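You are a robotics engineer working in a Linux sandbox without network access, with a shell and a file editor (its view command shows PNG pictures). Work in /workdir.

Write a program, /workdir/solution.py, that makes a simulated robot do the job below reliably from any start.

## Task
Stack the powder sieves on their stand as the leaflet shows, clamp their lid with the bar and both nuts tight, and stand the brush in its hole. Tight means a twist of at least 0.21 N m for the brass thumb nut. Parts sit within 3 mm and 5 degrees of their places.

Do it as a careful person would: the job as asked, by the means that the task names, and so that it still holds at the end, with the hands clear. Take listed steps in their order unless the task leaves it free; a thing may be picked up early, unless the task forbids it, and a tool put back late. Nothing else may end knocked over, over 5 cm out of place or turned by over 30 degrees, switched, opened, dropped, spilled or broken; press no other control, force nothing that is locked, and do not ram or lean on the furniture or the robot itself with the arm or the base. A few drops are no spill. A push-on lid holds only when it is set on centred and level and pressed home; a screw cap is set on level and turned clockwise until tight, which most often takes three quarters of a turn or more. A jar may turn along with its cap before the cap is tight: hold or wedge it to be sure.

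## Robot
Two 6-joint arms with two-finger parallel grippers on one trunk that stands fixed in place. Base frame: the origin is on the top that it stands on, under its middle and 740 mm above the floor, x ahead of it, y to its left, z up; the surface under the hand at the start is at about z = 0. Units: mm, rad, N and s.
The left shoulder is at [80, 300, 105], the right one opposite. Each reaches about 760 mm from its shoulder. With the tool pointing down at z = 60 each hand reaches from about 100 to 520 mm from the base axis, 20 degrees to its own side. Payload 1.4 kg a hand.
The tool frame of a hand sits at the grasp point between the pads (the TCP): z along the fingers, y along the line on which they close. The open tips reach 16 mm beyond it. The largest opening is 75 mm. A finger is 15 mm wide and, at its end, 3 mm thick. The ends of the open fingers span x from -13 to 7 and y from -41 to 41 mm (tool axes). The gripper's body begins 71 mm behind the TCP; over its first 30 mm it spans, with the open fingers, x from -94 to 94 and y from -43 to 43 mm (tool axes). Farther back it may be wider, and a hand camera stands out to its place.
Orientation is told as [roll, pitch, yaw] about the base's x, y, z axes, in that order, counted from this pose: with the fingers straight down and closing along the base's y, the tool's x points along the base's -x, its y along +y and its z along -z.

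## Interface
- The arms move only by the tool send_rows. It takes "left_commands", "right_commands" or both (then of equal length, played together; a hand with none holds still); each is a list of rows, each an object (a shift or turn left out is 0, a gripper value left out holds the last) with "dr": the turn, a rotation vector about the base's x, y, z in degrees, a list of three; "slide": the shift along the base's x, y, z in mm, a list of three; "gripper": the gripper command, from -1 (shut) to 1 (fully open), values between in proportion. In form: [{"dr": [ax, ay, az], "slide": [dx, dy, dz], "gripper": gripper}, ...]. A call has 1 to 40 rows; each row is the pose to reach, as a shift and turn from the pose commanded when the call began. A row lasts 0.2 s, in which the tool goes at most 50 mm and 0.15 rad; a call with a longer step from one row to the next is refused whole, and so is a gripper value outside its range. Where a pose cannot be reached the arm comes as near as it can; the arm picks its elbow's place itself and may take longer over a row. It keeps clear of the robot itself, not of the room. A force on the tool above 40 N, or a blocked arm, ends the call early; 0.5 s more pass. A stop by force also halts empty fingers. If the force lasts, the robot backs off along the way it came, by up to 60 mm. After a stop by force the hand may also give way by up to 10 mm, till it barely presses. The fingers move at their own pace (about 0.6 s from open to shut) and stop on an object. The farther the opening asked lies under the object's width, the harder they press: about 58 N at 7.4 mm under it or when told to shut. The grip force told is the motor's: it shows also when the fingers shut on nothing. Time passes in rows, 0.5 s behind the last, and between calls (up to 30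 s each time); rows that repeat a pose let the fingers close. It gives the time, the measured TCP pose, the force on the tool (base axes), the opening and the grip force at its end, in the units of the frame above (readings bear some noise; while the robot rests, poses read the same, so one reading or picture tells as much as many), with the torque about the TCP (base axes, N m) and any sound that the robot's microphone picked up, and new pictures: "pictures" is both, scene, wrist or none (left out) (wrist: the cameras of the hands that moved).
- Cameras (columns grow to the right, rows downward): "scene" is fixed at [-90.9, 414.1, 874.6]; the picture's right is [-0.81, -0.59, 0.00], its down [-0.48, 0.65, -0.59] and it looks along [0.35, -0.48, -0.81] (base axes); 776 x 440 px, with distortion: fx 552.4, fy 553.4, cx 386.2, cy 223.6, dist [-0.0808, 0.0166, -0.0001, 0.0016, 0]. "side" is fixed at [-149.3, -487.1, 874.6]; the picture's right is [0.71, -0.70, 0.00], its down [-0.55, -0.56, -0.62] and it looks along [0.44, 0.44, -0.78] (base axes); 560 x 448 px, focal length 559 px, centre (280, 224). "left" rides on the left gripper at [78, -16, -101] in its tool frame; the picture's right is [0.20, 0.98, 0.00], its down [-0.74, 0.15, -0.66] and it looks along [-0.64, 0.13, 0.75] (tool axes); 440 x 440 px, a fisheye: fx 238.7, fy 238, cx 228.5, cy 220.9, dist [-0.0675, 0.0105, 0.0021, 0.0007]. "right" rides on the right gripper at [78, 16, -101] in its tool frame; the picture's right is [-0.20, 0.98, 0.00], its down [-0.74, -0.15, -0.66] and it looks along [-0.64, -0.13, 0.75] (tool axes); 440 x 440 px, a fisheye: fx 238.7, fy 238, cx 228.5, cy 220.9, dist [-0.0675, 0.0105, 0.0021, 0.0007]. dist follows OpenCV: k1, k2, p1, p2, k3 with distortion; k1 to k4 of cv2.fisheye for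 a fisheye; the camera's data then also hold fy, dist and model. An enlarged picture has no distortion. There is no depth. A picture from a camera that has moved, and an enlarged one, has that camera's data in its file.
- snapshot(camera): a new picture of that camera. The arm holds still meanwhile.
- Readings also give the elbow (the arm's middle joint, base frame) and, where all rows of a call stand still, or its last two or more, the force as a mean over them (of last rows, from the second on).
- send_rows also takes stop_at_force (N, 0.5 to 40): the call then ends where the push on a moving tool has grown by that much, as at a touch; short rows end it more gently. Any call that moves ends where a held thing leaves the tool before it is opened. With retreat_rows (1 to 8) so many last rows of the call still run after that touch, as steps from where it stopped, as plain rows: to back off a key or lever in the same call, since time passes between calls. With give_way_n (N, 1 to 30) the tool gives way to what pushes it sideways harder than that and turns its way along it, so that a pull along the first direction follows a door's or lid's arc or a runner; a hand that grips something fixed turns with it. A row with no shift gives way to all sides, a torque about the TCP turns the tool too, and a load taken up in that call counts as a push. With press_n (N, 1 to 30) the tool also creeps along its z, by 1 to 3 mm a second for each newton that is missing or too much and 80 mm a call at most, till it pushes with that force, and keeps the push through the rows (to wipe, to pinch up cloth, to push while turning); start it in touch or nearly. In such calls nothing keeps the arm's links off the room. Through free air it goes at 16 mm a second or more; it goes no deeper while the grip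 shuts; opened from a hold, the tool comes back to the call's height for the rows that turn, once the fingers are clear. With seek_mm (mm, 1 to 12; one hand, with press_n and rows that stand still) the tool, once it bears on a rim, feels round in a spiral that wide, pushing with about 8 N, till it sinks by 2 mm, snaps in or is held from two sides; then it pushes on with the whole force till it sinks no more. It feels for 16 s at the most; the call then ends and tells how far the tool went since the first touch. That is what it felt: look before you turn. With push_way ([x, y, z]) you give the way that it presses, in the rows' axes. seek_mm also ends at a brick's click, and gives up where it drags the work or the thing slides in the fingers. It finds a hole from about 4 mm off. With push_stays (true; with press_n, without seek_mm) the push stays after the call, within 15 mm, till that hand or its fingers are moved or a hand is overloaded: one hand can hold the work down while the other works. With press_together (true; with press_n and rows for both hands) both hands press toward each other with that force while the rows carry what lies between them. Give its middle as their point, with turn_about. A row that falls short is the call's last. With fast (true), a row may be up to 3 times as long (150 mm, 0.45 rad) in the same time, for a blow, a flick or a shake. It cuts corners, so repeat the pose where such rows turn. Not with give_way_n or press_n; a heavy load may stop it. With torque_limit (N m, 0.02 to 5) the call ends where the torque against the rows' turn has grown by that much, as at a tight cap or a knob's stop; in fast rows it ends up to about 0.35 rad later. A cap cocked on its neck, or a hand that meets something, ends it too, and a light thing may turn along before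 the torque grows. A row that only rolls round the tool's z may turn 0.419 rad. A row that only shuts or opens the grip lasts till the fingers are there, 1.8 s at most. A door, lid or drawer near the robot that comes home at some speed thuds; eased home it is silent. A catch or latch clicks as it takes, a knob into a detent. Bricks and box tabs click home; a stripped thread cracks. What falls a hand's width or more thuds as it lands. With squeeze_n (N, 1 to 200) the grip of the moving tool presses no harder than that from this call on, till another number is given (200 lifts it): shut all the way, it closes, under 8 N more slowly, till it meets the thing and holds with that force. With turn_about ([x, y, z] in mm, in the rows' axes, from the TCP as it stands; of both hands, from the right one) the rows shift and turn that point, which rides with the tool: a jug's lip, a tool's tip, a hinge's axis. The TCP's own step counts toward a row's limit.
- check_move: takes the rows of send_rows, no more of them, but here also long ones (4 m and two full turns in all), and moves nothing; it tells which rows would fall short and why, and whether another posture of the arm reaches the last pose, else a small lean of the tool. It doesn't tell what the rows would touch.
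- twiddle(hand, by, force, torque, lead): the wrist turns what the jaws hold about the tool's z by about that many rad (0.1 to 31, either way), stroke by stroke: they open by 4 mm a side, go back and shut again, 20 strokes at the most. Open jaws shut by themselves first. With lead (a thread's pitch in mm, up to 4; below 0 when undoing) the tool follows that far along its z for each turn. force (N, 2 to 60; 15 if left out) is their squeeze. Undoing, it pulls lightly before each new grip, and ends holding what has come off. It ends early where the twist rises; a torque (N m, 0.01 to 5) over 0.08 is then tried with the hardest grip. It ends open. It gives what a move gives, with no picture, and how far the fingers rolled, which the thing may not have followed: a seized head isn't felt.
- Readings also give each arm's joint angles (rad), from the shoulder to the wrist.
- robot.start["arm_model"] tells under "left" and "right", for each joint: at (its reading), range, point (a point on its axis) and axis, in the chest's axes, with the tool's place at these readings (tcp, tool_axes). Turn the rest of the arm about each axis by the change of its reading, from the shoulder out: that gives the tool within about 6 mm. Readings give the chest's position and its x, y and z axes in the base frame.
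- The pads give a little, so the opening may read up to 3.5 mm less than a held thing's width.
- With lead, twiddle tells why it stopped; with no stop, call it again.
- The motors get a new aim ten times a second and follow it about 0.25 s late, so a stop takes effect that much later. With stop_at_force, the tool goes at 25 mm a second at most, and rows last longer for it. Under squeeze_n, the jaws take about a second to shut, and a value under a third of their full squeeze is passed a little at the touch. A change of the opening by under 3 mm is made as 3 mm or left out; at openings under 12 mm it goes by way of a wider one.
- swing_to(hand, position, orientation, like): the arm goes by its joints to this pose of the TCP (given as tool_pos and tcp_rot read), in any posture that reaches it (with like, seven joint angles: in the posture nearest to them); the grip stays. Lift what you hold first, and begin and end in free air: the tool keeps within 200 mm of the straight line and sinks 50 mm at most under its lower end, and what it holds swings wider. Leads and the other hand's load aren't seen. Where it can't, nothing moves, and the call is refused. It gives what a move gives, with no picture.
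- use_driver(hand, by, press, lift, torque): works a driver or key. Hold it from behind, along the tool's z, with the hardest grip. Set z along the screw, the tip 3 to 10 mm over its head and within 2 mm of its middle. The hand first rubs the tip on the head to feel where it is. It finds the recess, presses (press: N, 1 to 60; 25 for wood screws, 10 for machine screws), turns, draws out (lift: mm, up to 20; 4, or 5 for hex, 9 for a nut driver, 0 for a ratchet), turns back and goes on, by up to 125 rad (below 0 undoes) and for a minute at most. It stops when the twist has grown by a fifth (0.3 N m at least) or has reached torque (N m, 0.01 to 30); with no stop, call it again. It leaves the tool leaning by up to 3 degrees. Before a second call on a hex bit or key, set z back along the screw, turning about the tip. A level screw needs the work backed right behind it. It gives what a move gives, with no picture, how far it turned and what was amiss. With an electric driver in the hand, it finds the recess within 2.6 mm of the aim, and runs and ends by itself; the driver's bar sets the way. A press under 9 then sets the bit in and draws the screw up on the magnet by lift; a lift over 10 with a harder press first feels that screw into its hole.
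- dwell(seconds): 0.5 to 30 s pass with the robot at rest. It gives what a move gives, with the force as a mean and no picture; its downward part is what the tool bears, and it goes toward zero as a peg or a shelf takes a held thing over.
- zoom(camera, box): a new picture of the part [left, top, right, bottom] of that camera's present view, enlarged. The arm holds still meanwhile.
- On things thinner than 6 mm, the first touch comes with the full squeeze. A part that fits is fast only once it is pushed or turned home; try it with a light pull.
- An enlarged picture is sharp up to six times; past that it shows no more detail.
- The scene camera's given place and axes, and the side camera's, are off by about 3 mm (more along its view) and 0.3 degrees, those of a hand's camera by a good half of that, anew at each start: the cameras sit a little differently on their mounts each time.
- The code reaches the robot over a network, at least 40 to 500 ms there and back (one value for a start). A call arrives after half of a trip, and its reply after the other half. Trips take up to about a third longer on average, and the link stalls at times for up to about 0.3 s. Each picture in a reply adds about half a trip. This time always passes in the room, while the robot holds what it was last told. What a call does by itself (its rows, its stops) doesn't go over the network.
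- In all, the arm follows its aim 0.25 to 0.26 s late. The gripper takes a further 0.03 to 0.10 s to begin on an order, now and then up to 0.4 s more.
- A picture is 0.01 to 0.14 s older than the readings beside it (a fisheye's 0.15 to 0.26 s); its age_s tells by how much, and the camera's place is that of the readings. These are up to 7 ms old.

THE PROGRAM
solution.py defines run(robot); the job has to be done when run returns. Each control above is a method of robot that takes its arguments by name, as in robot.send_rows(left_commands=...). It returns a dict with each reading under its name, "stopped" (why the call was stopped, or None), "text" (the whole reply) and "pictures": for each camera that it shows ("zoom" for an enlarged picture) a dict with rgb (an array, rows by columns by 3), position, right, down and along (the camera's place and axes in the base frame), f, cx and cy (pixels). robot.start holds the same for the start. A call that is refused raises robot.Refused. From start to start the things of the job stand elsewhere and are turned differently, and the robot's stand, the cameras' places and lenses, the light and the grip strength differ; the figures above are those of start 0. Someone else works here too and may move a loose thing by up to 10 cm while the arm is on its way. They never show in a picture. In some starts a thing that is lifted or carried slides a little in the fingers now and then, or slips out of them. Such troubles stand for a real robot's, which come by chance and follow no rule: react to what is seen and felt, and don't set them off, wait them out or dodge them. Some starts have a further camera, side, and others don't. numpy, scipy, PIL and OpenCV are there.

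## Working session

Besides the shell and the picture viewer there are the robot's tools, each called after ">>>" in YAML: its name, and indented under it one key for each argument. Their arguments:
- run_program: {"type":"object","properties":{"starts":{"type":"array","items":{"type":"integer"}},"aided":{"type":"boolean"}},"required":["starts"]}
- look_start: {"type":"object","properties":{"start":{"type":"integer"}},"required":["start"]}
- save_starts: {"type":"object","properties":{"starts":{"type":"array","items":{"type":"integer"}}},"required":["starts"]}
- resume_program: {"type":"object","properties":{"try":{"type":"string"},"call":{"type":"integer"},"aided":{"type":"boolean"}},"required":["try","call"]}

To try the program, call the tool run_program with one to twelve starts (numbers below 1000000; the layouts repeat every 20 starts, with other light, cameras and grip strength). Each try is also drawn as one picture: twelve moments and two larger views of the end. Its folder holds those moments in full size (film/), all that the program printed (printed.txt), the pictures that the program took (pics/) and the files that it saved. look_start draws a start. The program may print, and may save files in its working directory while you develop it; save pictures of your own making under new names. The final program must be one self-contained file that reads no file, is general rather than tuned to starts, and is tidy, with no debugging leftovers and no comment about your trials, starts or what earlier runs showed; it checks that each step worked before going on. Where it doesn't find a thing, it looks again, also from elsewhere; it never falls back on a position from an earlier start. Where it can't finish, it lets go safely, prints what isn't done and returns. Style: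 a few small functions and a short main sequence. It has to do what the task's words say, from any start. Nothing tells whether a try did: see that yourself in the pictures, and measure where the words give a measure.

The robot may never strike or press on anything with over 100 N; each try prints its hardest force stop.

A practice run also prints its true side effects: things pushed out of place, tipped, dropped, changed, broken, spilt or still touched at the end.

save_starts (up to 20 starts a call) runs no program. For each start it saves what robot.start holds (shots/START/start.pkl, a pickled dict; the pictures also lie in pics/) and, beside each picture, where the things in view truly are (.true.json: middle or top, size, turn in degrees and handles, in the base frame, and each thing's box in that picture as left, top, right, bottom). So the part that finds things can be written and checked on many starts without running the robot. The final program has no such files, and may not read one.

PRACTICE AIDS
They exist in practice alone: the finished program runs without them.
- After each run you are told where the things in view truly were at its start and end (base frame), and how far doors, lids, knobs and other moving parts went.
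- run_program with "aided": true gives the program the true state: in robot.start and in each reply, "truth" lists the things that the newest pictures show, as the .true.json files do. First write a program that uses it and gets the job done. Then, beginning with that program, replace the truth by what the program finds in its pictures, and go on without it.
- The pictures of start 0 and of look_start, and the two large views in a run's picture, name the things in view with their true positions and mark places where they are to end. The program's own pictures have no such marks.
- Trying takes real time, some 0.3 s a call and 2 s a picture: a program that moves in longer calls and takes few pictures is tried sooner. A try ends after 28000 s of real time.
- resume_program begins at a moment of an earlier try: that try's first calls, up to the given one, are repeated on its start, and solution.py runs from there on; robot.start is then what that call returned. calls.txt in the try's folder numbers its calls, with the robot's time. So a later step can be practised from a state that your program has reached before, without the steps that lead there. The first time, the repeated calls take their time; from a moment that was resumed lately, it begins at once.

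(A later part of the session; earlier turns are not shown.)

```bash
cd /workdir; cat src/5_finding.py
```

```text
# ---------------------------------------------------------------- finding

UPRIGHT = {BAR: [turn(Z, yaw) @ lift(8) for yaw in range(0, 180, 10)],
           BRUSH: [pose(), *(turn(Z, yaw) @ turn(X, 5) for yaw in range(0, 360, 90))]}


def sight_stand(arm, view, shape, guesses, doubt=1):
    """The stand's pose, if it shows near one of the guesses."""
    slack = np.repeat([10, 0.035], 3)
    T, share = max((view.search(shape, T, doubt * slack, T @ lift(80), 2) for T in guesses), key=lambda found: found[1])
    if share > 0.35:
        T, share = arm.look(apply(T, shape.points), 10).search(shape, T, slack, T @ lift(80))
        if share > 0.5:
            return T


def get_bearings(room, arm, view):
    """Teach the arm its errors by a look at the stand, if that shows."""
    spots = [(0, 0, 0)] if arm.sightings else product((-30, 30), (-90, 0, 90), [0])
    T = sight_stand(arm, view, stand_shape(), map(pose, spots), 1 if len(arm.sightings) > 1 else 3)
    if T is not None:
        arm.drift = inv(T) @ arm.drift
        arm.learn()


def calibrate(room, arm):
    """Raise the hand and look at the stand from several sides."""
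    arm.follow(arm.joints([arm.beside(395, 300, 165, 0, 8), arm.home()])[0])
    for place in ((240, 200, 295, -45, 36), (170, 170, 300, -25, 42), (250, 290, 280, -60, 33), (330, 300, 290, -80, 36)):
        arm.drift = pose()
        arm.follow([arm.joints(arm.beside(*place))[0]])
        get_bearings(room, arm, arm.look())
    arm.follow([arm.joints(arm.home())[0]])
    if not arm.sightings:
        raise Trouble('the stand is not to be seen')


def table_top(room, step):
    """A grid of the spots where a loose part may lie."""
    base = room.arms[0].base * (1, 1, 0)
    spots = np.array(list(product(np.arange(50, 560, step), np.arange(-500, 500, step), [0]))) + base
    return spots[(MOUNTS.distance(spots - base + 20 * Z) > 15) & (spots[:, 0] < 235)
                 & (stand_shape().distance(apply(inv(room.stand), spots + 45 * Z)) > 10)]


def rests(shape, may_have_fallen):
    """The ways in which a part may rest on a level top."""
    tilts = FALLS[shape][0] if may_have_fallen else ()
    return UPRIGHT.get(shape, [pose()]) + [turn(Z, yaw) @ shape.lying(degrees) for degrees in tilts
                                           for yaw in (range(0, 360, 15) if degrees < 180 else [0])]


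def supports(room, spots):
    """The frames on which a part may rest at these spots: level, or tipped over the board's edge."""
    beyond, *beside = (BOARD.distance(spots + step - 99 * Z) for step in (0, X, Y))
    hinges = unit(np.c_[beyond - beside[1], beside[0] - beyond, 0 * beyond])
    edge = (abs(beyond - 12) < 30) & (hinges[:, 1] < 0.9)
    on_plate = PLATE.distance(apply(inv(room.stand), spots + 22 * Z)) < 0
    places = [spots + np.outer(np.where(on_plate, PLATE_TOP, BOARD_TOP * (beyond < 5)), Z), *[spots[edge] + 8 * Z] * 2]
    poses = np.tile(pose(), (sum(map(len, places)), 1, 1))
    poses[:, :3, 3], poses[:, :3, :3] = np.vstack(places), rot(np.vstack([0 * hinges, 0.25 * hinges[edge], 0.47 * hinges[edge]]))
    return poses


def in_sight(room, view, spots, tools=pose()):
    """Which spots show well in the view, when it is carried along with these poses.

    A part that may have fallen has to be seen at a slant, to tell which side is up.
    """
    rays = (tools @ view.camera)[..., None, :3, 3] - spots
    seen, steep = view.shows((spots - tools[..., None, :3, 3]) @ tools[..., :3, :3]), unit(rays)[..., 2]
    return seen & (norm(rays, axis=-1) < 460) & (steep > 0.6) & ((steep < 0.9) | (room.last_seen is None))


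def go_and_look(room, spots, weights):
    """Bring a hand to where its camera takes in the most of these spots; gives that arm."""
    options = []
    for arm in room.arms:
        arm.drift = pose()
        tools = arm.tool(CHANCE.uniform((-1.4, -0.9, 0.5, 0.7, 0.9, -1.9), (1.4, 0.8, 2, 1.48, 2.24, 1.9), (5000, 6)))
        x, y, z = (tools[:, :3, 3] - arm.base).T
        tools = tools[(x > 90) & (abs(y * arm.sign - 220) < 220) & (abs(z - 240) < 100) & ((tools @ arm.mount)[:, 2, 2] < -0.5)]
        cover = in_sight(room, View(arm.lens, arm.mount).without(*hand_parts(75)), spots, tools) @ weights
        best = np.argsort(-cover)[:60]
        options += [(cover[i], arm, tools[i]) for i in best[room.ease(arm, tools[best, None], 75, floor=100)[:, 0] > 13]]
    for _, arm, T in sorted(options, key=lambda option: -option[0])[:20]:
        with suppress(NoWay):
            arm.open(75)
            room.travel(arm, T)
            return arm
    raise Trouble('there is no place to look from')


def check_stand(room):
    """Look whether the stand has been moved, and if so, to where."""
    shape = stand_shape(*room.stack)
    for _ in range(4):
        arm = go_and_look(room, spots := apply(room.stand, PLATE.rim(PLATE_TOP) * (1.5, 1.5, 1)), np.ones(len(spots)))
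        view = arm.look()
        T = sight_stand(arm, view, shape, [room.stand])
        if T is None:
            T = sight_stand(arm, view, shape, [room.stand @ pose((x, y, 0)) @ turn(Z, yaw) for x, y, yaw
                                               in product((-70, 0, 70), (-70, 0, 70), (-20, 0, 20))], 2)
        if T is not None:
            shift = difference(T, room.stand) * (1, 1, 0, 0, 0, 1)
            if norm(shift / (8, 8, 1, 1, 1, 0.05)) > 1:
                room.stand = pose(shift[:3]) @ room.stand @ moved(shift * (0, 0, 0, 0, 0, 1))
            return
    raise Trouble('the stand is not to be seen')


def mismatch(name, shape, tint, mesh=0):
    """How ill a shape, colour and floor suit the part; under 1 it may be that part."""
    seen, wanted = (np.log(np.add(colour, 0.04 + 0.15 * max(colour))) for colour in (tint, PARTS[name].colour))
    error = seen - wanted
    floor = np.clip({'pan': 1.5, 'white': -1.5}.get(name, 0) * mesh, -0.3, 1)
    return np.hypot(error.mean() / 0.7, norm(error - error.mean()) / 0.42) + floor + 9 * (shape is not PARTS[name].shape)


def candidates(room, arm, view, name):
    """Poses at which the picture seems to show a loose part of this one's shape."""
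    part, spots, route = PARTS[name], table_top(room, 4), room.route(room.loose[0])

    def likely(T):
        tint = view.tint(part, T, arm.white)
        return min(mismatch(other, part.shape, tint) for other in room.loose) < 1.3

    frames = supports(room, spots[in_sight(room, view, spots + 25 * Z)])
    frames = frames[(unit(view.eye - frames[:, :3, 3]) * frames[:, :3, 2]).sum(1) > 0.45]
    poses = np.vstack([frames @ rest for rest in rests(part.shape, room.last_seen is not None)])
    if room.last_seen is not None and norm((room.last_seen - route.goal[:3, 3])[:2]) < 80:
        shifts = product(range(-8, 9, 4), range(-8, 9, 4), (0, 5))
        poses = np.vstack([poses, [route.goal @ pose(shift) @ turn(Z, route.yaws[0]) for shift in shifts]])
    scores, middles, fits = view.scan(part.shape, poses), poses[:, :3] @ np.r_[part.shape.points.mean(0), 1], 0
    for _ in range(60):
        if fits == 10 or not scores.max(initial=0) > 0.15:
            return
        T = poses[scores.argmax()]
        scores[norm(middles - middles[scores.argmax()], axis=1) < 22] = 0
        if likely(T):
            fits += 1
            T, share = view.fit(part.shape, T, (5, 5, 5, *np.multiply(part.sway, (1, 1, 2))), reaches=(4, 3, 2, 2))
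            if share > 0.7 * part.shape.sure and likely(T):
                yield T


def inspect(room, arm, part, T):
    """A closer look at a part that seems to lie at T; gives its pose, the share that is found, and its looks."""
    shape, slack, guesses = part.shape, (5, 5, 5, *part.sway), [T]
    if room.last_seen is not None and FALLS[shape][0]:
        guesses += [pose(shape.footing(T)) @ rest for rest in rests(shape, True)]
    view = arm.look(np.vstack([apply(guess, shape.points) for guess in guesses]), 14)
    fits = sorted((view.search(shape, guess, slack, tries=0) for guess in guesses), key=lambda found: -found[1])
    T, share = max((view.search(shape, T, slack, tries=4) for T, _ in fits[:6]),
                   key=lambda found: (found[1] - 0.25) * len(view.outline(shape, found[0])[0]))
    sunk = max(-BOARD.distance(apply(T, shape.points)).min(), 0)
    return lift(sunk) @ T, share, (shape, view.tint(part, T, arm.white), view.mesh(T))


def pick_out(room, arm, view):
    """Name the new parts that show in the view, each after a closer look."""
    board = table_top(room, 15) + BOARD_TOP * Z
    board = board[(BOARD.distance(board - 99 * Z) < -15) & view.shows(board)]
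    if len(board) > 40:
        arm.white = np.percentile(view.sample(view.project(board)[None])[0], 60, axis=0)
    found = [(T, room.looks[name]) for name, T in room.things.items()]

    def is_new(shape, T):
        solids = [(stand_shape(*room.stack), room.stand), *((look[0], other) for other, look in found)]
        return min(solid.distance(apply(inv(at) @ T, shape.points.mean(0))) for solid, at in solids) > 3

    for name in {PARTS[name].shape: name for name in room.lost()}.values():
        part = PARTS[name]
        for T in candidates(room, arm, view, name):
            if is_new(part.shape, T):
                T, share, look = inspect(room, arm, part, T)
                if share > part.shape.sure and is_new(part.shape, T):
                    found.append((T, look))
    costs = np.reshape([[mismatch(name, *look) + 1e-5 * norm((T - PARTS[name].route.goal)[:2, 3]) for name in room.loose]
                        for T, look in found], (-1, len(room.loose)))
    pairs = [(room.loose[j], found[i]) for i, j in zip(*linear_sum_assignment(np.minimum(costs, 1))) if costs[i, j] < 1]
    room.things, room.looks = ({name: entry[k] for name, entry in pairs} for k in (0, 1))


def find(room):
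    """Look over the table, first near where a part went missing, till all loose parts are found."""
    spots, near = table_top(room, 30) + 25 * Z, room.last_seen
    weights = np.ones(len(spots))
    if near is not None:
        spots = np.vstack([spots, *[room.route(room.loose[0]).goal[:3, 3] + 10 * Z] * 8])
        weights = 0.02 + np.exp(-(norm((spots - near)[:, :2], axis=1) / 130) ** 2)
    for _ in range(30):
        if room.lost():
            arm = go_and_look(room, spots, weights)
            view = arm.look()
            if near is None and view.shows(stand_shape().points).mean() > 0.7:
                get_bearings(room, arm, view)
                view = arm.look()
            pick_out(room, arm, view)
            weights[in_sight(room, view, spots)] *= 0.15
    if room.lost():
        raise Trouble('not found: ' + ', '.join(room.lost()))
```

```bash
cd /workdir; cat src/6_handling.py
```

```text
# ---------------------------------------------------------------- taking and placing

Plan = namedtuple('Plan', 'arm grip lean start goal')
Approach = namedtuple('Approach', 'ease end way')
FROM_ABOVE = from_above(95, 70, 45, 22)


def grasp(grip, lean):
    """The tool's pose in the frame of a part that it holds."""
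    return hand_pose(grip.spot, 0, lean) @ pose(-np.array(grip.point))


def along(T, way):
    """The poses that lie by these offsets beside T and up its own axis, or straight up if it has fallen."""
    up = Z if fallen(T) else T[:3, 2]
    return np.array([pose((x, y, 0) + z * up) @ T for x, y, z in way])


def grasps(part, T, onward):
    """The grips and leans that are worth trying on a part at T."""
    if onward or not fallen(T):
        return [(grip, lean) for grip in part.grips[:1 if onward else None] for lean in grip.leans]
    grip = FALLS[part.shape][1]
    return [(grip, side * tilt(T) + lean) for side in (-1, 1) for lean in grip.leans]


def least_tilt(grip, lean):
    """How near to upright a part that is held like this can be set down."""
    return min((lean - other for other in grip.leans), key=abs)


def in_place(route, T):
    x, y, z = (T - route.goal)[:3, 3]
    return np.hypot(x, y) < 4.5 and -8 < z < 3 and tilt(T) < route.askew


def approaches(room, arm, hand, T, way, yaws, gap, skip=()):
    """The three turns of T that the hand gets to most easily, each with as much of the way as it needs."""
    turns = [T @ turn(Z, yaw) for yaw in yaws]
    poses = np.array([along(turned, [*way, (0, 0, 4)]) for turned in turns]) @ hand
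    eases = room.ease(arm, poses, gap, skip=skip, others=arm.other.joints(arm.other.home())[0])[:, :-2]
    firsts = (np.minimum(eases, 16) + 0.3 * np.arange(len(way) - 1)).argmax(1)
    options = [Approach(ease[first], turned, way[first:]) for ease, turned, first in zip(eases, turns, firsts)]
    return sorted((option for option in options if option.ease > 7), key=lambda option: -option.ease)[:3]


def plan(room, name, T, onward):
    """An arm and grasp that suit the part at T, and if it is to go onward, its route too."""
    options, route = [], room.route(name)
    way = route.way if norm((T - route.goal)[:2, 3]) < 25 else FROM_ABOVE
    for arm, (grip, lean) in product(room.arms, grasps(PARTS[name], T, onward)):
        hand, gap = grasp(grip, lean), max(grip.free, grip.gaps[0] + 6)
        goals = approaches(room, arm, hand, route.goal, route.way, route.yaws, gap, [name]) if onward else [None]
        for goal in goals[:1]:
            for start in approaches(room, arm, hand, T, way, grip.yaws, gap, [name]):
                eases = np.array([start.ease / 1.3, (goal or start).ease])
                merit = min(*eases, 14) + 0.05 * eases.sum() - 0.2 * abs(least_tilt(grip, lean))
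                options.append((merit, Plan(arm, grip, lean, start, goal)))
    for _, option in sorted(options, key=lambda option: -option[0])[:12]:
        poses = along(option.start.end, [*option.start.way, (0, 0, 0)]) @ grasp(option.grip, option.lean)
        if option.arm.can_reach(*option.arm.joints(poses)[0]):
            return option


def free_spots(room, name):
    """Spots on the board with room for the part, the roomiest and the nearest to the robot's middle first."""
    spots = table_top(room, 35) + BOARD_TOP * Z
    space = np.min([shape.distance(apply(inv(T), spots + 10 * Z)) for shape, T in room.solids()], 0)
    merit = 3 * np.minimum(space, 70) - norm(spots - room.arms[0].base - 280 * X, axis=1)
    size = np.ptp(PARTS[name].shape.points, axis=0).max()
    fit = (space > max(42, 12 + size / 2)) & (BOARD.distance(spots - 99 * Z) < -32)
    return spots[fit][np.argsort(-merit[fit])]


def see(arm, shape, T, slack, frame=None, hidden=()):
    """The pose of a shape that is expected near T, from an enlarged picture."""
    view = arm.look(apply(T, shape.points), 6 + 2 * max(slack)).without(*hidden)
    T, share = view.search(shape, T, slack, frame)
    if share < 0.6 * shape.sure:
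        raise Trouble('a part is not where it was expected')
    return T


def see_load(arm):
    """Measure how the held part sits in the fingers."""
    part, T = PARTS[arm.load], arm.tool() @ arm.held
    if not arm.holds():
        raise Trouble('it has left the fingers')
    arm.held = inv(arm.tool()) @ see(arm, part.shape, T, (3, 1, 3, 0.02, *part.sway[1:]), T @ pose(arm.manner.spot))


def see_stand(room, arm):
    """Correct the arm's idea of where it is by a look at the stand."""
    loads = [apply(a.tool() @ a.held, PARTS[a.load].shape.points) for a in room.arms if a.load]
    seen = see(arm, stand_shape(*room.stack), room.stand, (6, 6, 6, 0.015, 0.015, 0.025), room.stand @ lift(120), loads)
    arm.drift = room.stand @ inv(seen) @ arm.drift


def close_in(room, name, arm, grip, lean, T, way):
    """Bring the open fingers to the part under the camera's eye; gives the part's pose."""
    part, hand, seen = PARTS[name], grasp(grip, lean), T
    arm.open(grip.free)
    room.travel(arm, along(T, way)[0] @ hand)
    arm.manner = grip
    for k, slack in enumerate([8] + [3] * (len(way) - 1), 1):
        arm.advance(along(T, way[:k]) @ hand)
        seen = see(arm, part.shape, seen, (slack, slack, slack, *part.sway))
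        T = seen @ moved(difference(inv(seen) @ T, pose()) * (0, 0, 0, 0, 0, grip.yaws is ROUND))
    arm.advance(along(T, way) @ hand, 0.7)
    arm.settle(T @ hand, 1, 8)
    return T


def take(room, name, arm, grip, lean, start):
    close_in(room, name, arm, grip, lean, start.end, start.way)
    arm.grip(grip.hold)
    if not arm.holds():
        raise Trouble('the grip missed')
    del room.things[name]
    arm.load, arm.held, arm.lean = name, inv(grasp(grip, lean)), lean
    arm.back_out()
    see_load(arm)


def let_go(room, arm):
    room.things[arm.load], arm.load = arm.tool() @ arm.held, None
    arm.grip(arm.manner.free)
    arm.back_out()


def lay(room, arm, way):
    """Lower the held part along this way and let go, if it gets to the end; one that is left tilted is looked for anew."""
    name = arm.load
    room.travel(arm, arm.carrying(way[0]))
    see_load(arm)
    arm.trail = list(arm.carrying(way[:-1]))
    arm.glide(arm.carrying(lift(-6) @ way[-1]), 4, stop_at_force=8)
    if (arm.tool() @ arm.held - way[-1])[2, 3] > 7:
        return arm.back_out()
    let_go(room, arm)
    if tilt(way[-1]) > 1:
        room.miss(name)


def set_down(room, arm):
    """Lay the held part on the board, as upright as may be, and if possible where an arm can take it on to its goal."""
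    name, grip, tried = arm.load, arm.manner, []
    rest = PARTS[name].shape.lying(least_tilt(grip, arm.lean))
    for choosy, spot in product((True, False), free_spots(room, name)[:20]):
        for _, end, way in approaches(room, arm, arm.carrying(rest), pose(spot), FROM_ABOVE, ROUND, grip.free, [name])[:1]:
            if all(norm(spot - other) > 80 for other in tried) and (not choosy or plan(room, name, end @ rest, True)):
                with suppress(NoWay):
                    lay(room, arm, along(end, [*way, (0, 0, 0)]) @ rest)
                    tried.append(spot)
            if not arm.load:
                return
    raise Trouble('there is no place to lay it down')


def watch(room, arm, point, others):
    """Bring the other hand to where its camera sees the point from aside, clear of these tool poses."""
    eye, sight = arm.other, unit((point - (others[-1] @ arm.mount)[:3, 3])[:2])
    picks = CHANCE.uniform((-135, 15, -25, 0.25, -0.3, 190), (45, 55, 25, 0.55, 0.3, 390), (2000, 6))
    poses = np.array([hand_pose(point, yaw * eye.sign, lean) @ turn(X, roll) @ pose(far * unit((x, y, -0.9)) - eye.mount[:3, 3])
                      for yaw, lean, roll, x, y, far in picks])
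    rays = (poses @ eye.mount)[:, :3, 3] - point
    merit = abs(unit(rays[:, :2]) @ (sight[1], -sight[0])) * 200 - picks[:, 5] * 0.25 - abs(unit(rays)[:, 2] - 0.45) * 150
    poses, eye.drift = poses[np.argsort(-merit)], pose()
    for some in np.split(poses, 5):
        for T in some[room.ease(eye, some[:, None], eye.gap, floor=40, others=arm.joints(others)[0])[:, 0] > 10][:4]:
            with suppress(NoWay):
                return room.travel(eye, T)
    raise Trouble('the other hand finds no place to look from')


def cross_check(room, arm, keys):
    """Measure where the held part is over the stand. Each camera is trusted across its line of sight alone."""
    see_load(arm)
    for eye in (arm, arm.other):
        see_stand(room, eye)
    T = arm.tool() @ arm.held
    aside = see(arm.other, PARTS[arm.load].shape, T, (5, 5, 5, 0.02, 0.04, 0.03))
    rows, errors = list(np.diag(np.repeat([0.05, 5], 3))), [0] * 6
    for (eye, seen), key in product(((arm, T), (arm.other, aside)), keys):
        ray = unit(apply(T, key) - (eye.tool() @ eye.mount)[:3, 3])
        level = unit(np.cross(Z, ray))
        for across in (level, 0.3 * np.cross(ray, level)):
            rows.append([*across, *np.cross(T[:3, :3] @ key, across)])
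            errors.append(across @ (apply(seen, key) - apply(T, key)))
    shift, spin = np.linalg.lstsq(rows, errors, rcond=None)[0].reshape(2, 3)
    fused = pose(T[:3, 3] + shift, rot(spin) @ T[:3, :3])
    arm.held = inv(arm.tool()) @ fused
    return fused


def line_up(room, arm, goal, route):
    """Bring the held part down to just over its goal, till both cameras agree that it is in line."""
    for height in (route.way[-1][2], *[route.hover] * 4):
        arm.settle(arm.carrying(goal @ lift(height)), 0.6, 6)
        miss = apply(inv(goal) @ cross_check(room, arm, route.keys), route.keys) - route.keys
        if height == route.hover and norm(miss[:, :2], axis=1).max() < 1.8:
            return
    raise Trouble('it does not line up')


def lower(arm, goal, hover):
    """Lower the held part to its goal, and rub it round where it meets an edge; tells whether it went down.

    It is aimed a little ahead, since a touch pushes the leaning hand back.
    """
    goal = goal @ pose(0.7 * X)
    arm.settle(arm.carrying(goal @ lift(hover)), 0.4, 6)
    for spiral in (np.linspace(0, 1, 24), ()):
        arm.glide(arm.carrying(goal @ lift(-1.5)), 2, stop_at_force=10)
        height = (arm.tool() @ arm.held - goal)[2, 3]
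        if height < 3 or not len(spiral):
            return height < 3
        round_about = np.c_[2 * spiral[:, None] * bearings(1080 * spiral), height - 1.5 - 1.5 * spiral]
        arm.follow(arm.joints([arm.carrying(goal @ pose(place)) for place in round_about])[0])


def centre(room, arm, goal, route):
    """Shift the lowered part to the middle of its play; tells whether it is in place."""
    T = cross_check(room, arm, route.keys)
    for _ in range(3):
        if in_place(route, T) and norm((T - goal)[:2, 3]) > route.aside:
            arm.settle(arm.carrying(goal @ lift(-0.5)), 0.5, 4)
            T = cross_check(room, arm, route.keys)
    return in_place(route, T)


def put(room, arm, goal, way):
    """Set the held part in its place on the stand, with the other hand's camera looking on."""
    name, part, route = arm.load, PARTS[arm.load], room.route(arm.load)
    room.travel(arm, arm.carrying(along(goal, way)[0]))
    watch(room, arm, goal[:3, 3] + route.hover * Z, arm.carrying(along(goal, [*way, (0, 0, 0)])))
    see_load(arm)
    for eye in room.arms:
        see_stand(room, eye)
        eye.learn()
    for k in range(len(way)):
        arm.advance(arm.carrying(along(goal, way[:k + 1])), 1.5)
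    for _ in range(4):
        line_up(room, arm, goal, route)
        if lower(arm, goal, route.hover) and centre(room, arm, goal, route):
            let_go(room, arm)
            room.things[name] = see(arm.other, part.shape, goal, (2, 2, 2, *part.sway))
            return
    raise Trouble('it does not go home')
```

```bash
cd /workdir; cat src/7_job.py; cat dev_common.py; cat dev_x.py
```

```text
# ---------------------------------------------------------------- tightening

LEAD, STROKE_LEAN = 1.25, 45
TIGHT = 0.42  # N m as read, of which the joints' friction makes up to 0.15


class Turner:
    """A hand at a nut. Its stroke runs clockwise from share 0 to 1, and it knows the nut's place from both ends."""

    def __init__(self, room, arm, name):
        self.arm, self.hand = arm, grasp(BY_FLATS, STROKE_LEAN)
        goal, yaws, arm.drift = pose(room.route(name).goal[:3, 3]), np.arange(-90, 11, 5) * arm.sign, pose()
        yaws = yaws[arm.joints([goal @ turn(Z, yaw) @ self.hand for yaw in yaws])[1] > 0.07][:19]
        self.yaws = np.array([yaws.max(), yaws.min()])
        nut = close_in(room, name, arm, BY_FLATS, STROKE_LEAN, goal @ turn(Z, yaws.mean()), from_above(35, 18))
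        self.places = np.array([nut[:3, 3]] * 2)

    def share(self):
        T = self.arm.tool() @ inv(self.hand)
        return np.interp(-np.degrees(np.arctan2(T[1, 0], T[0, 0])), -self.yaws, (0, 1))

    def nut(self, share):
        weights = np.array([1 - share, share])
        return pose(weights @ self.places) @ turn(Z, weights @ self.yaws)

    def arc(self, share):
        """Poses to command for a swing round the nut."""
        shares = np.linspace(self.share(), share, 2 + int(4.5 * abs(share - self.share())))[1:]
        return self.arm.track(self.arm.joints([self.nut(k) @ self.hand for k in shares])[0])


def swing_open(turners, share):
    """Open the fingers and bring the hands to this share of their strokes."""
    command({turner.arm: [turner.arm.aim] for turner in turners}, BY_FLATS.free)
    command({turner.arm: turner.arc(share) for turner in turners})
    for turner in turners:
        if norm((turner.nut(share) @ turner.hand - turner.arm.tool())[:3, 3]) > 2:
            turner.arm.settle(turner.nut(share) @ turner.hand, 1.5)


def stroke(turners, loose):
    """Grip both nuts, so that the stand stays, and turn the loose ones step by step; gives those that are still loose."""
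    swing_open(turners, 0)
    command({turner.arm: [turner.arm.aim] for turner in turners}, 0)
    if not all(turner.arm.holds() for turner in turners):
        raise Trouble('the grip missed the nut')
    for share in np.linspace(0, 1, 7)[1:]:
        command({turner.arm: turner.arc(share) for turner in loose})
        for turner in loose:
            turner.places[:, 2] -= LEAD * np.ptp(turner.yaws) / 360 / 6
        loose = [turner for turner in loose if turner.arm.moment[2] < TIGHT]
        if not loose:
            break
    return loose


def tighten(room, _):
    """Run the nuts down together, so that the bar stays level, till one and the same stroke finds both tight."""
    turners = loose = [Turner(room, arm, name) for arm, name in zip(room.arms, NUTS)]
    for end in (1, 0):
        swing_open(turners, end)
        for turner in turners:
            turner.places[end] = see(turner.arm, NUT, turner.nut(end), (2, 2, 2, 0.02, 0.02, 0.15))[:3, 3]
    for _ in range(34):
        turning = loose or turners
        loose = stroke(turners, turning)
        if turning == turners and not loose:
            break
    swing_open(turners, 0.5)
    return turning == turners and not loose and np.mean([turner.places for turner in turners], (0, 1))[2] < CLAMPED + 3


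# ---------------------------------------------------------------- the job

def clear_hands(room):
    """Back out, lay down what is still held, and bring both hands out of the way."""
    for arm in room.arms:
        if arm.load and (not arm.holds() or in_place(room.route(arm.load), arm.tool() @ arm.held)):
            room.last_seen, arm.load = arm.tool()[:3, 3], None
        if arm.trail and not arm.load:
            arm.grip(arm.manner.free)
        arm.back_out()
    for arm in room.arms:
        if arm.load:
            room.park(arm.other)
            set_down(room, arm)
    room.park(*room.arms)


def install(room, name):
    """Take a part a step nearer to its place; tells whether it is there."""
    find(room)
    room.park(*room.arms)
    T, route = room.things[name], room.route(name)
    if in_place(route, T):
        del room.things[name]
        room.loose.remove(name)
        room.stack += route.prisms
        return True
    choice = plan(room, name, T, True) or plan(room, name, T, False)
    if not choice:
        raise Trouble('it cannot be taken where it lies')
    take(room, name, *choice[:-1])
    if choice.goal:
        put(room, choice.arm, choice.goal.end, choice.goal.way)


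def persist(room, step, name):
    """Repeat a step, each time from clear hands, till it tells that it is done."""
    doubt = False
    for _ in range(15):
        try:
            clear_hands(room)
            if doubt:
                doubt = check_stand(room)
            if step(room, name):
                return
        except (Trouble, room.robot.Refused) as trouble:
            print(f'{name}: {trouble}')
            doubt = not isinstance(trouble, NoWay)
            if doubt and name in room.things:
                room.miss(name)
    raise Trouble(f'{name}: given up')


def run(robot):
    room = Room(robot)
    steps = [(install, name) for name in PARTS]
    steps.insert(-1, (tighten, 'tightening the nuts'))
    try:
        for arm in room.arms:
            calibrate(room, arm)
        while steps:
            persist(room, *steps[0])
            del steps[0]
    except (Trouble, robot.Refused) as trouble:
        print(f'{trouble}; not done:', ', '.join(name for _, name in steps))
        with suppress(Trouble, robot.Refused):
            clear_hands(room)


# ======== dev
import pickle, os, traceback, time
np.set_printoptions(precision=1,suppress=True,linewidth=190)
OUT=open('log.txt','w')
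VIEWS=[]; G={'calls':0,'truth':[],'clock':0,'S':np.zeros(3)}
def log(*a): print(*a,file=OUT,flush=True)
def now(): return '[t%.0f c%d cpu%.0f %s]'%(G['clock'],G['calls'],time.process_time(),time.strftime('%H:%M'))
def vec(T): return np.r_[T[:3,3],np.degrees(rotvec(T[:3,:3]))]
class Proxy:
    def __init__(s,r): s.r=r; s.start=r.start; s.Refused=r.Refused
    def __getattr__(s,n):
        def f(**k):
            G['calls']+=1
            try: rep=getattr(s.r,n)(**k)
            except s.r.Refused as e: log('  REFUSED',n,str(e)[:200]); raise
            if n in('zoom','snapshot'): G['truth']=rep.get('truth') or []
            G['clock']=rep.get('clock',G['clock'])
            if n=='check_move' and 'fall short' in rep['text']: log('  short:',rep['text'][:170])
            return rep
        return f
def keep(v,tag,items=()):
    im=v.lens['rgb'][:,:,::-1].copy()
    im[v.depth<9e3]=im[v.depth<9e3]*.8+(30,0,0)
    for shape,T in items:
        for p in v.outline(shape,T)[1]: cv2.circle(im,(int(p[0]*16),int(p[1]*16)),10,(255,0,255),-1,cv2.LINE_AA,4)
    n=len(VIEWS); VIEWS.append(tag); cv2.imwrite('o%03d_%s.jpg'%(n,tag),im,[1,80])
    pickle.dump((tag,{k:x for k,x in v.lens.items() if k!='rgb'},cv2.imencode('.png',v.lens['rgb'])[1],v.camera,[i[1] for i in items],cv2.imencode('.png',np.uint16(v.depth))[1],[tuple(p) for p in G['room'].stack] if 'room' in G else []),open('o%03d_%s.pkl'%(n,tag),'wb')); return n
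NAMES={'steel sieve pan':'pan','sieve lid':'lid','clamp bar':'bar','sieve brush':'brush','brass thumb nut':'nut','sieve stand':'stand'}
def short(t): return NAMES.get(t['name'],t['name'].split()[0] if 'powder' in t['name'] else None)
def tagof(shape): return {id(SIEVE):'sieve',id(LID):'lid',id(NUT):'nut',id(BAR):'bar',id(BRUSH):'brush'}.get(id(shape),'stand')
def truly(tag,at=None):
    c=[(short(t),np.array(t['centre'])-G['S']-(0,-15*(tag=='stand'),t['size'][2]/2),t['tilt'],t['yaw']) for t in G['truth'] if short(t)==tag or tag=='sieve' and short(t) in SIEVES]
    if not c: return ''
    n,p,ti,y=min(c,key=lambda c:0 if at is None else norm(c[1]-at)); return 'TRUE %s %s t%d y%d'%(n,p,ti,y)
def note(a): return [l for l in a.reply['text'].split('\n') if not l.startswith(('left','right','chest','clock','truth')) and l]
_command=command
def command(motions,*a,**k):
    try: return _command(motions,*a,**k)
    finally:
        self=next(iter(motions))
        if note(self): log('  NOTE',self.side,str(note(self))[:400].replace('the commanded pose','cp').replace('the force on the tool changed by as much as was asked; cp now lies on the row\'s line, as far along as the tool got','touch'),'F',self.force,'gap',self.gap,'at',self.tool()[:3,3],now())
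        if __import__('sys')._getframe(1).f_code.co_name=='stroke':
            log('   step' if not a else '   shut',*['%s %s F%s M%.2f %.1f |'%(m.side[0],vec(m.tool()@inv(grasp(BY_FLATS,STROKE_LEAN)))[[0,1,2,5]],m.force,m.moment[2],m.gap) for m in G['room'].arms],now())
            if not a and G.get('aided') and (max(m.moment[2] for m in motions)>0.22 or G['calls']-G.get('peek',0)>40):
                G['peek']=G['calls']; self.robot.snapshot(camera='scene'); log('    peek',truly('nut',np.array([0,55,210])),truly('nut',np.array([0,-55,210])),truly('stand'),truly('bar'))
        if G['clock']>G.get('limit',2800): raise SystemError('watchdog')
Arm.force=property(lambda s:np.array(s.reply[s.side+'_contact_force']))
_grip=Arm.grip
def _g(self,gap):
    _grip(self,gap)
    if self.manner and gap==self.manner.hold: log('   grip',self.gap,self.reply[self.side+'_grasp_force'],'F',self.force)
Arm.grip=_g
_search=View.search
def _s(self,shape,T,slack,frame=None,tries=8):
    T2,share=_search(self,shape,T,slack,frame,tries); F=T if frame is None else frame
    if self.lens.get('model')!='fisheye':
        n=keep(self,G['eye'][0]+tagof(shape),[(shape,T2)])
        log('   see',n,G['eye'][0],tagof(shape),'d',vec(inv(F)@T2@inv(T)@F),'%.2f'%share,'at',T2[:3,3],'t%.0f'%tilt(T2),truly(tagof(shape),T2[:3,3]))
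    return T2,share
View.search=_s
_look=Arm.look
def _l(self,points=None,margin=0):
    G['eye']=self.side; v=_look(self,points,margin)
    if points is None: log(' view',keep(v,self.side[0]+'wide'),self.side,self.tool()[:3,3],now())
    return v
Arm.look=_l
_learn=Arm.learn
def _le(self):
    T=self.tool(); d=vec(T)-vec(inv(self.drift)@T); _learn(self); log('  learn',self.side,d[:3],'off',np.degrees(self.offsets),self.base+G['S'])
Arm.learn=_le
def wrap(name,after):
    f=globals()[name]
    def g(*a,**k):
        r=f(*a,**k); after(r,*a,**k); return r
    globals()[name]=g
wrap('cross_check',lambda T,room,arm,keys: log('  fused',vec(T),truly(tagof(PARTS[arm.load].shape),T[:3,3]),'F',arm.force))
wrap('pick_out',lambda r,room,*a: log('  lost',room.lost()))
wrap('plan',lambda p,room,name,T,route: log(' plan',name,T[:3,3],'t%.0f'%tilt(T),'route' if route else 'relay',p and (p.arm.side,p.grip.spot,p.lean,int(vec(p.start.end)[5]),len(p.start.way),int(p.start.ease),p.goal and (int(vec(p.goal.end)[5]),len(p.goal.way),int(p.goal.ease))),now()))
wrap('let_go',lambda r,room,arm: log('  let go',now()))
wrap('watch',lambda r,room,arm,p,o: log('  watch from',(arm.other.tool()@arm.mount)[:3,3]-p,now()))
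wrap('check_stand',lambda r,room: log('  stand',vec(room.stand),now()))
_ways=Room.ways
def _w(self,arm,ends,wish):
    if wish<25: log('  tight way',arm.side,wish,self.clearances(arm,ends,arm.gap).astype(int).tolist(),now())
    return _ways(self,arm,ends,wish)
Room.ways=_w
_print=print
def print(*a,**k):
    if k: return _print(*a,**k)
    _print(*a); log('PRINT',*a,now()); log('    ',' < '.join('%s'%f.name for f in traceback.extract_tb(__import__('sys').exc_info()[2])[::-1]))
_persist=persist
def persist(room,step,name):
    G['room']=room
    try: save(room,name.replace(' ','_'))
    except Exception: log(traceback.format_exc())
    _persist(room,step,name); log('DONE',name,now())
def save(room,tag):
    ds=[{k:(tuple(v) if k=='manner' and v else v) for k,v in a.__dict__.items() if k not in('robot','other')} for a in room.arms]
    pickle.dump((G['S'],ds,{k:([tuple(p) for p in v] if k=='stack' else {n:l[1:] for n,l in v.items()} if k=='looks' else v) for k,v in room.__dict__.items() if k not in('arms','robot')}),open('state_%s.pkl'%tag,'wb')); log('SAVED',tag,now())
def restore(robot,path):
    G['S'],ds,rd=pickle.load(open('/workdir/runs/'+path,'rb')); room=Room.__new__(Room); room.arms=[]; room.robot=robot
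    for d in ds:
        a=Arm.__new__(Arm); a.__dict__.update(d); a.robot=robot; a.manner=a.manner and Grip(*a.manner); room.arms.append(a)
    room.arms[0].other,room.arms[1].other=room.arms[1],room.arms[0]
    room.__dict__.update(rd); room.stack=[Prism(*p) for p in room.stack]; room.looks={n:(PARTS[n].shape,*l) for n,l in room.looks.items()}; G['room']=room
    return room
_run=run
def run(robot):
    robot=Proxy(robot); G['truth']=tr=robot.start.get('truth',[])
    G['aided']=bool(tr)
    if tr: G['S']=np.array([t['centre'] for t in tr if t['name']=='sieve stand'][0])*[1,1,0]+[0,15,0]
    log('S',G['S'],[(short(t),*(np.array(t['centre'])-G['S']).astype(int).tolist()) for t in tr if short(t)])
    try: _run(robot)
    except Exception: log(traceback.format_exc()); _print('CRASH',traceback.format_exc()[-200:])
    finally: log('END',now())
wrap('inspect',lambda r,room,arm,part,T: log('  inspect',tagof(part.shape),r[0][:3,3],'t%.0f'%tilt(r[0]),'%.2f'%r[1],(r[2][1]*100).astype(int),'%.1f'%r[2][2],truly(tagof(part.shape),r[0][:3,3])))
_keep=keep
QUIET=[0]
_inspect=inspect
def inspect(room,arm,part,T):
    View.search=_search
    v=[]; l=arm.look; arm.look=lambda *a:(v.append(l(*a)),v[-1])[1]
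    try: r=_inspect(room,arm,part,T)
    finally: View.search=_s; del arm.look
    log('  pic',keep(v[0],'insp'+tagof(part.shape),[(part.shape,r[0])]))
    return r
def drop(room,name,rng):
    global grasps
    clear_hands(room); find(room); room.park(*room.arms)
    old=grasps; part=PARTS[name]; g=FALLS[part.shape][1]
    if name!='brush': grasps=lambda part,T,onward:[(g,45),(g,-35)]
    try: ch=plan(room,name,room.things[name],False)
    finally: grasps=old
    ch=ch or plan(room,name,room.things[name],False)
    take(room,name,*ch[:-1]); arm=ch.arm
    for k in range(200):
        spots=free_spots(room,name)[:12]; spot=spots[rng.integers(len(spots))]
        lean=(rng.uniform(-60,-25) if ch.lean>20 else rng.uniform(50,80)) if name!='brush' else rng.uniform(5,30)
        T=hand_pose(spot+Z*rng.uniform(90,170),rng.uniform(-100,100),lean)
        if room.ease(arm,T[None,None],arm.gap,floor=20)[0,0]>10:
            with suppress(NoWay):
                room.travel(arm,T); break
    log('DROP',name,'tilt %.0f'%tilt(arm.tool()@arm.held),(arm.tool()@arm.held)[:3,3])
    arm.grip(arm.manner.free); room.last_seen=arm.tool()[:3,3]; arm.load=None
    room.robot.dwell(seconds=2); room.robot.snapshot(camera='scene'); log('LANDED',name,truly(tagof(part.shape),room.last_seen*(1,1,0)))
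def right(room,name):
    find(room); room.park(*room.arms); T=room.things[name]
    if not fallen(T): return True
    ch=plan(room,name,T,False)
    if not ch: raise Trouble('it cannot be taken where it lies')
    take(room,name,*ch[:-1])
_persist2=persist
def persist(room,step,name):
    n=[0]
    def st(room,name):
        n[0]+=1
        if n[0]>6: raise KeyError
        return step(room,name)
    _persist2(room,st,name)
def _run(robot):
    G['limit']=1300; rng=np.random.default_rng(int(abs(robot.start['left_tool_pos'][0])*10)+int(abs(G['S'][1])))
    room=G['room']=Room(robot)
    for arm in room.arms: calibrate(room,arm)
    for name in ['left nut',SIEVES[rng.integers(7)],'lid','brush']:
        try:
            drop(room,name,rng)
            persist(room,install if name=='brush' else right,name)
        except (Trouble,KeyError) as e:
            log('FAILED',name,repr(e)); _print('FAILED',name,repr(e))
            if name in room.lost(): room.loose.remove(name)
```

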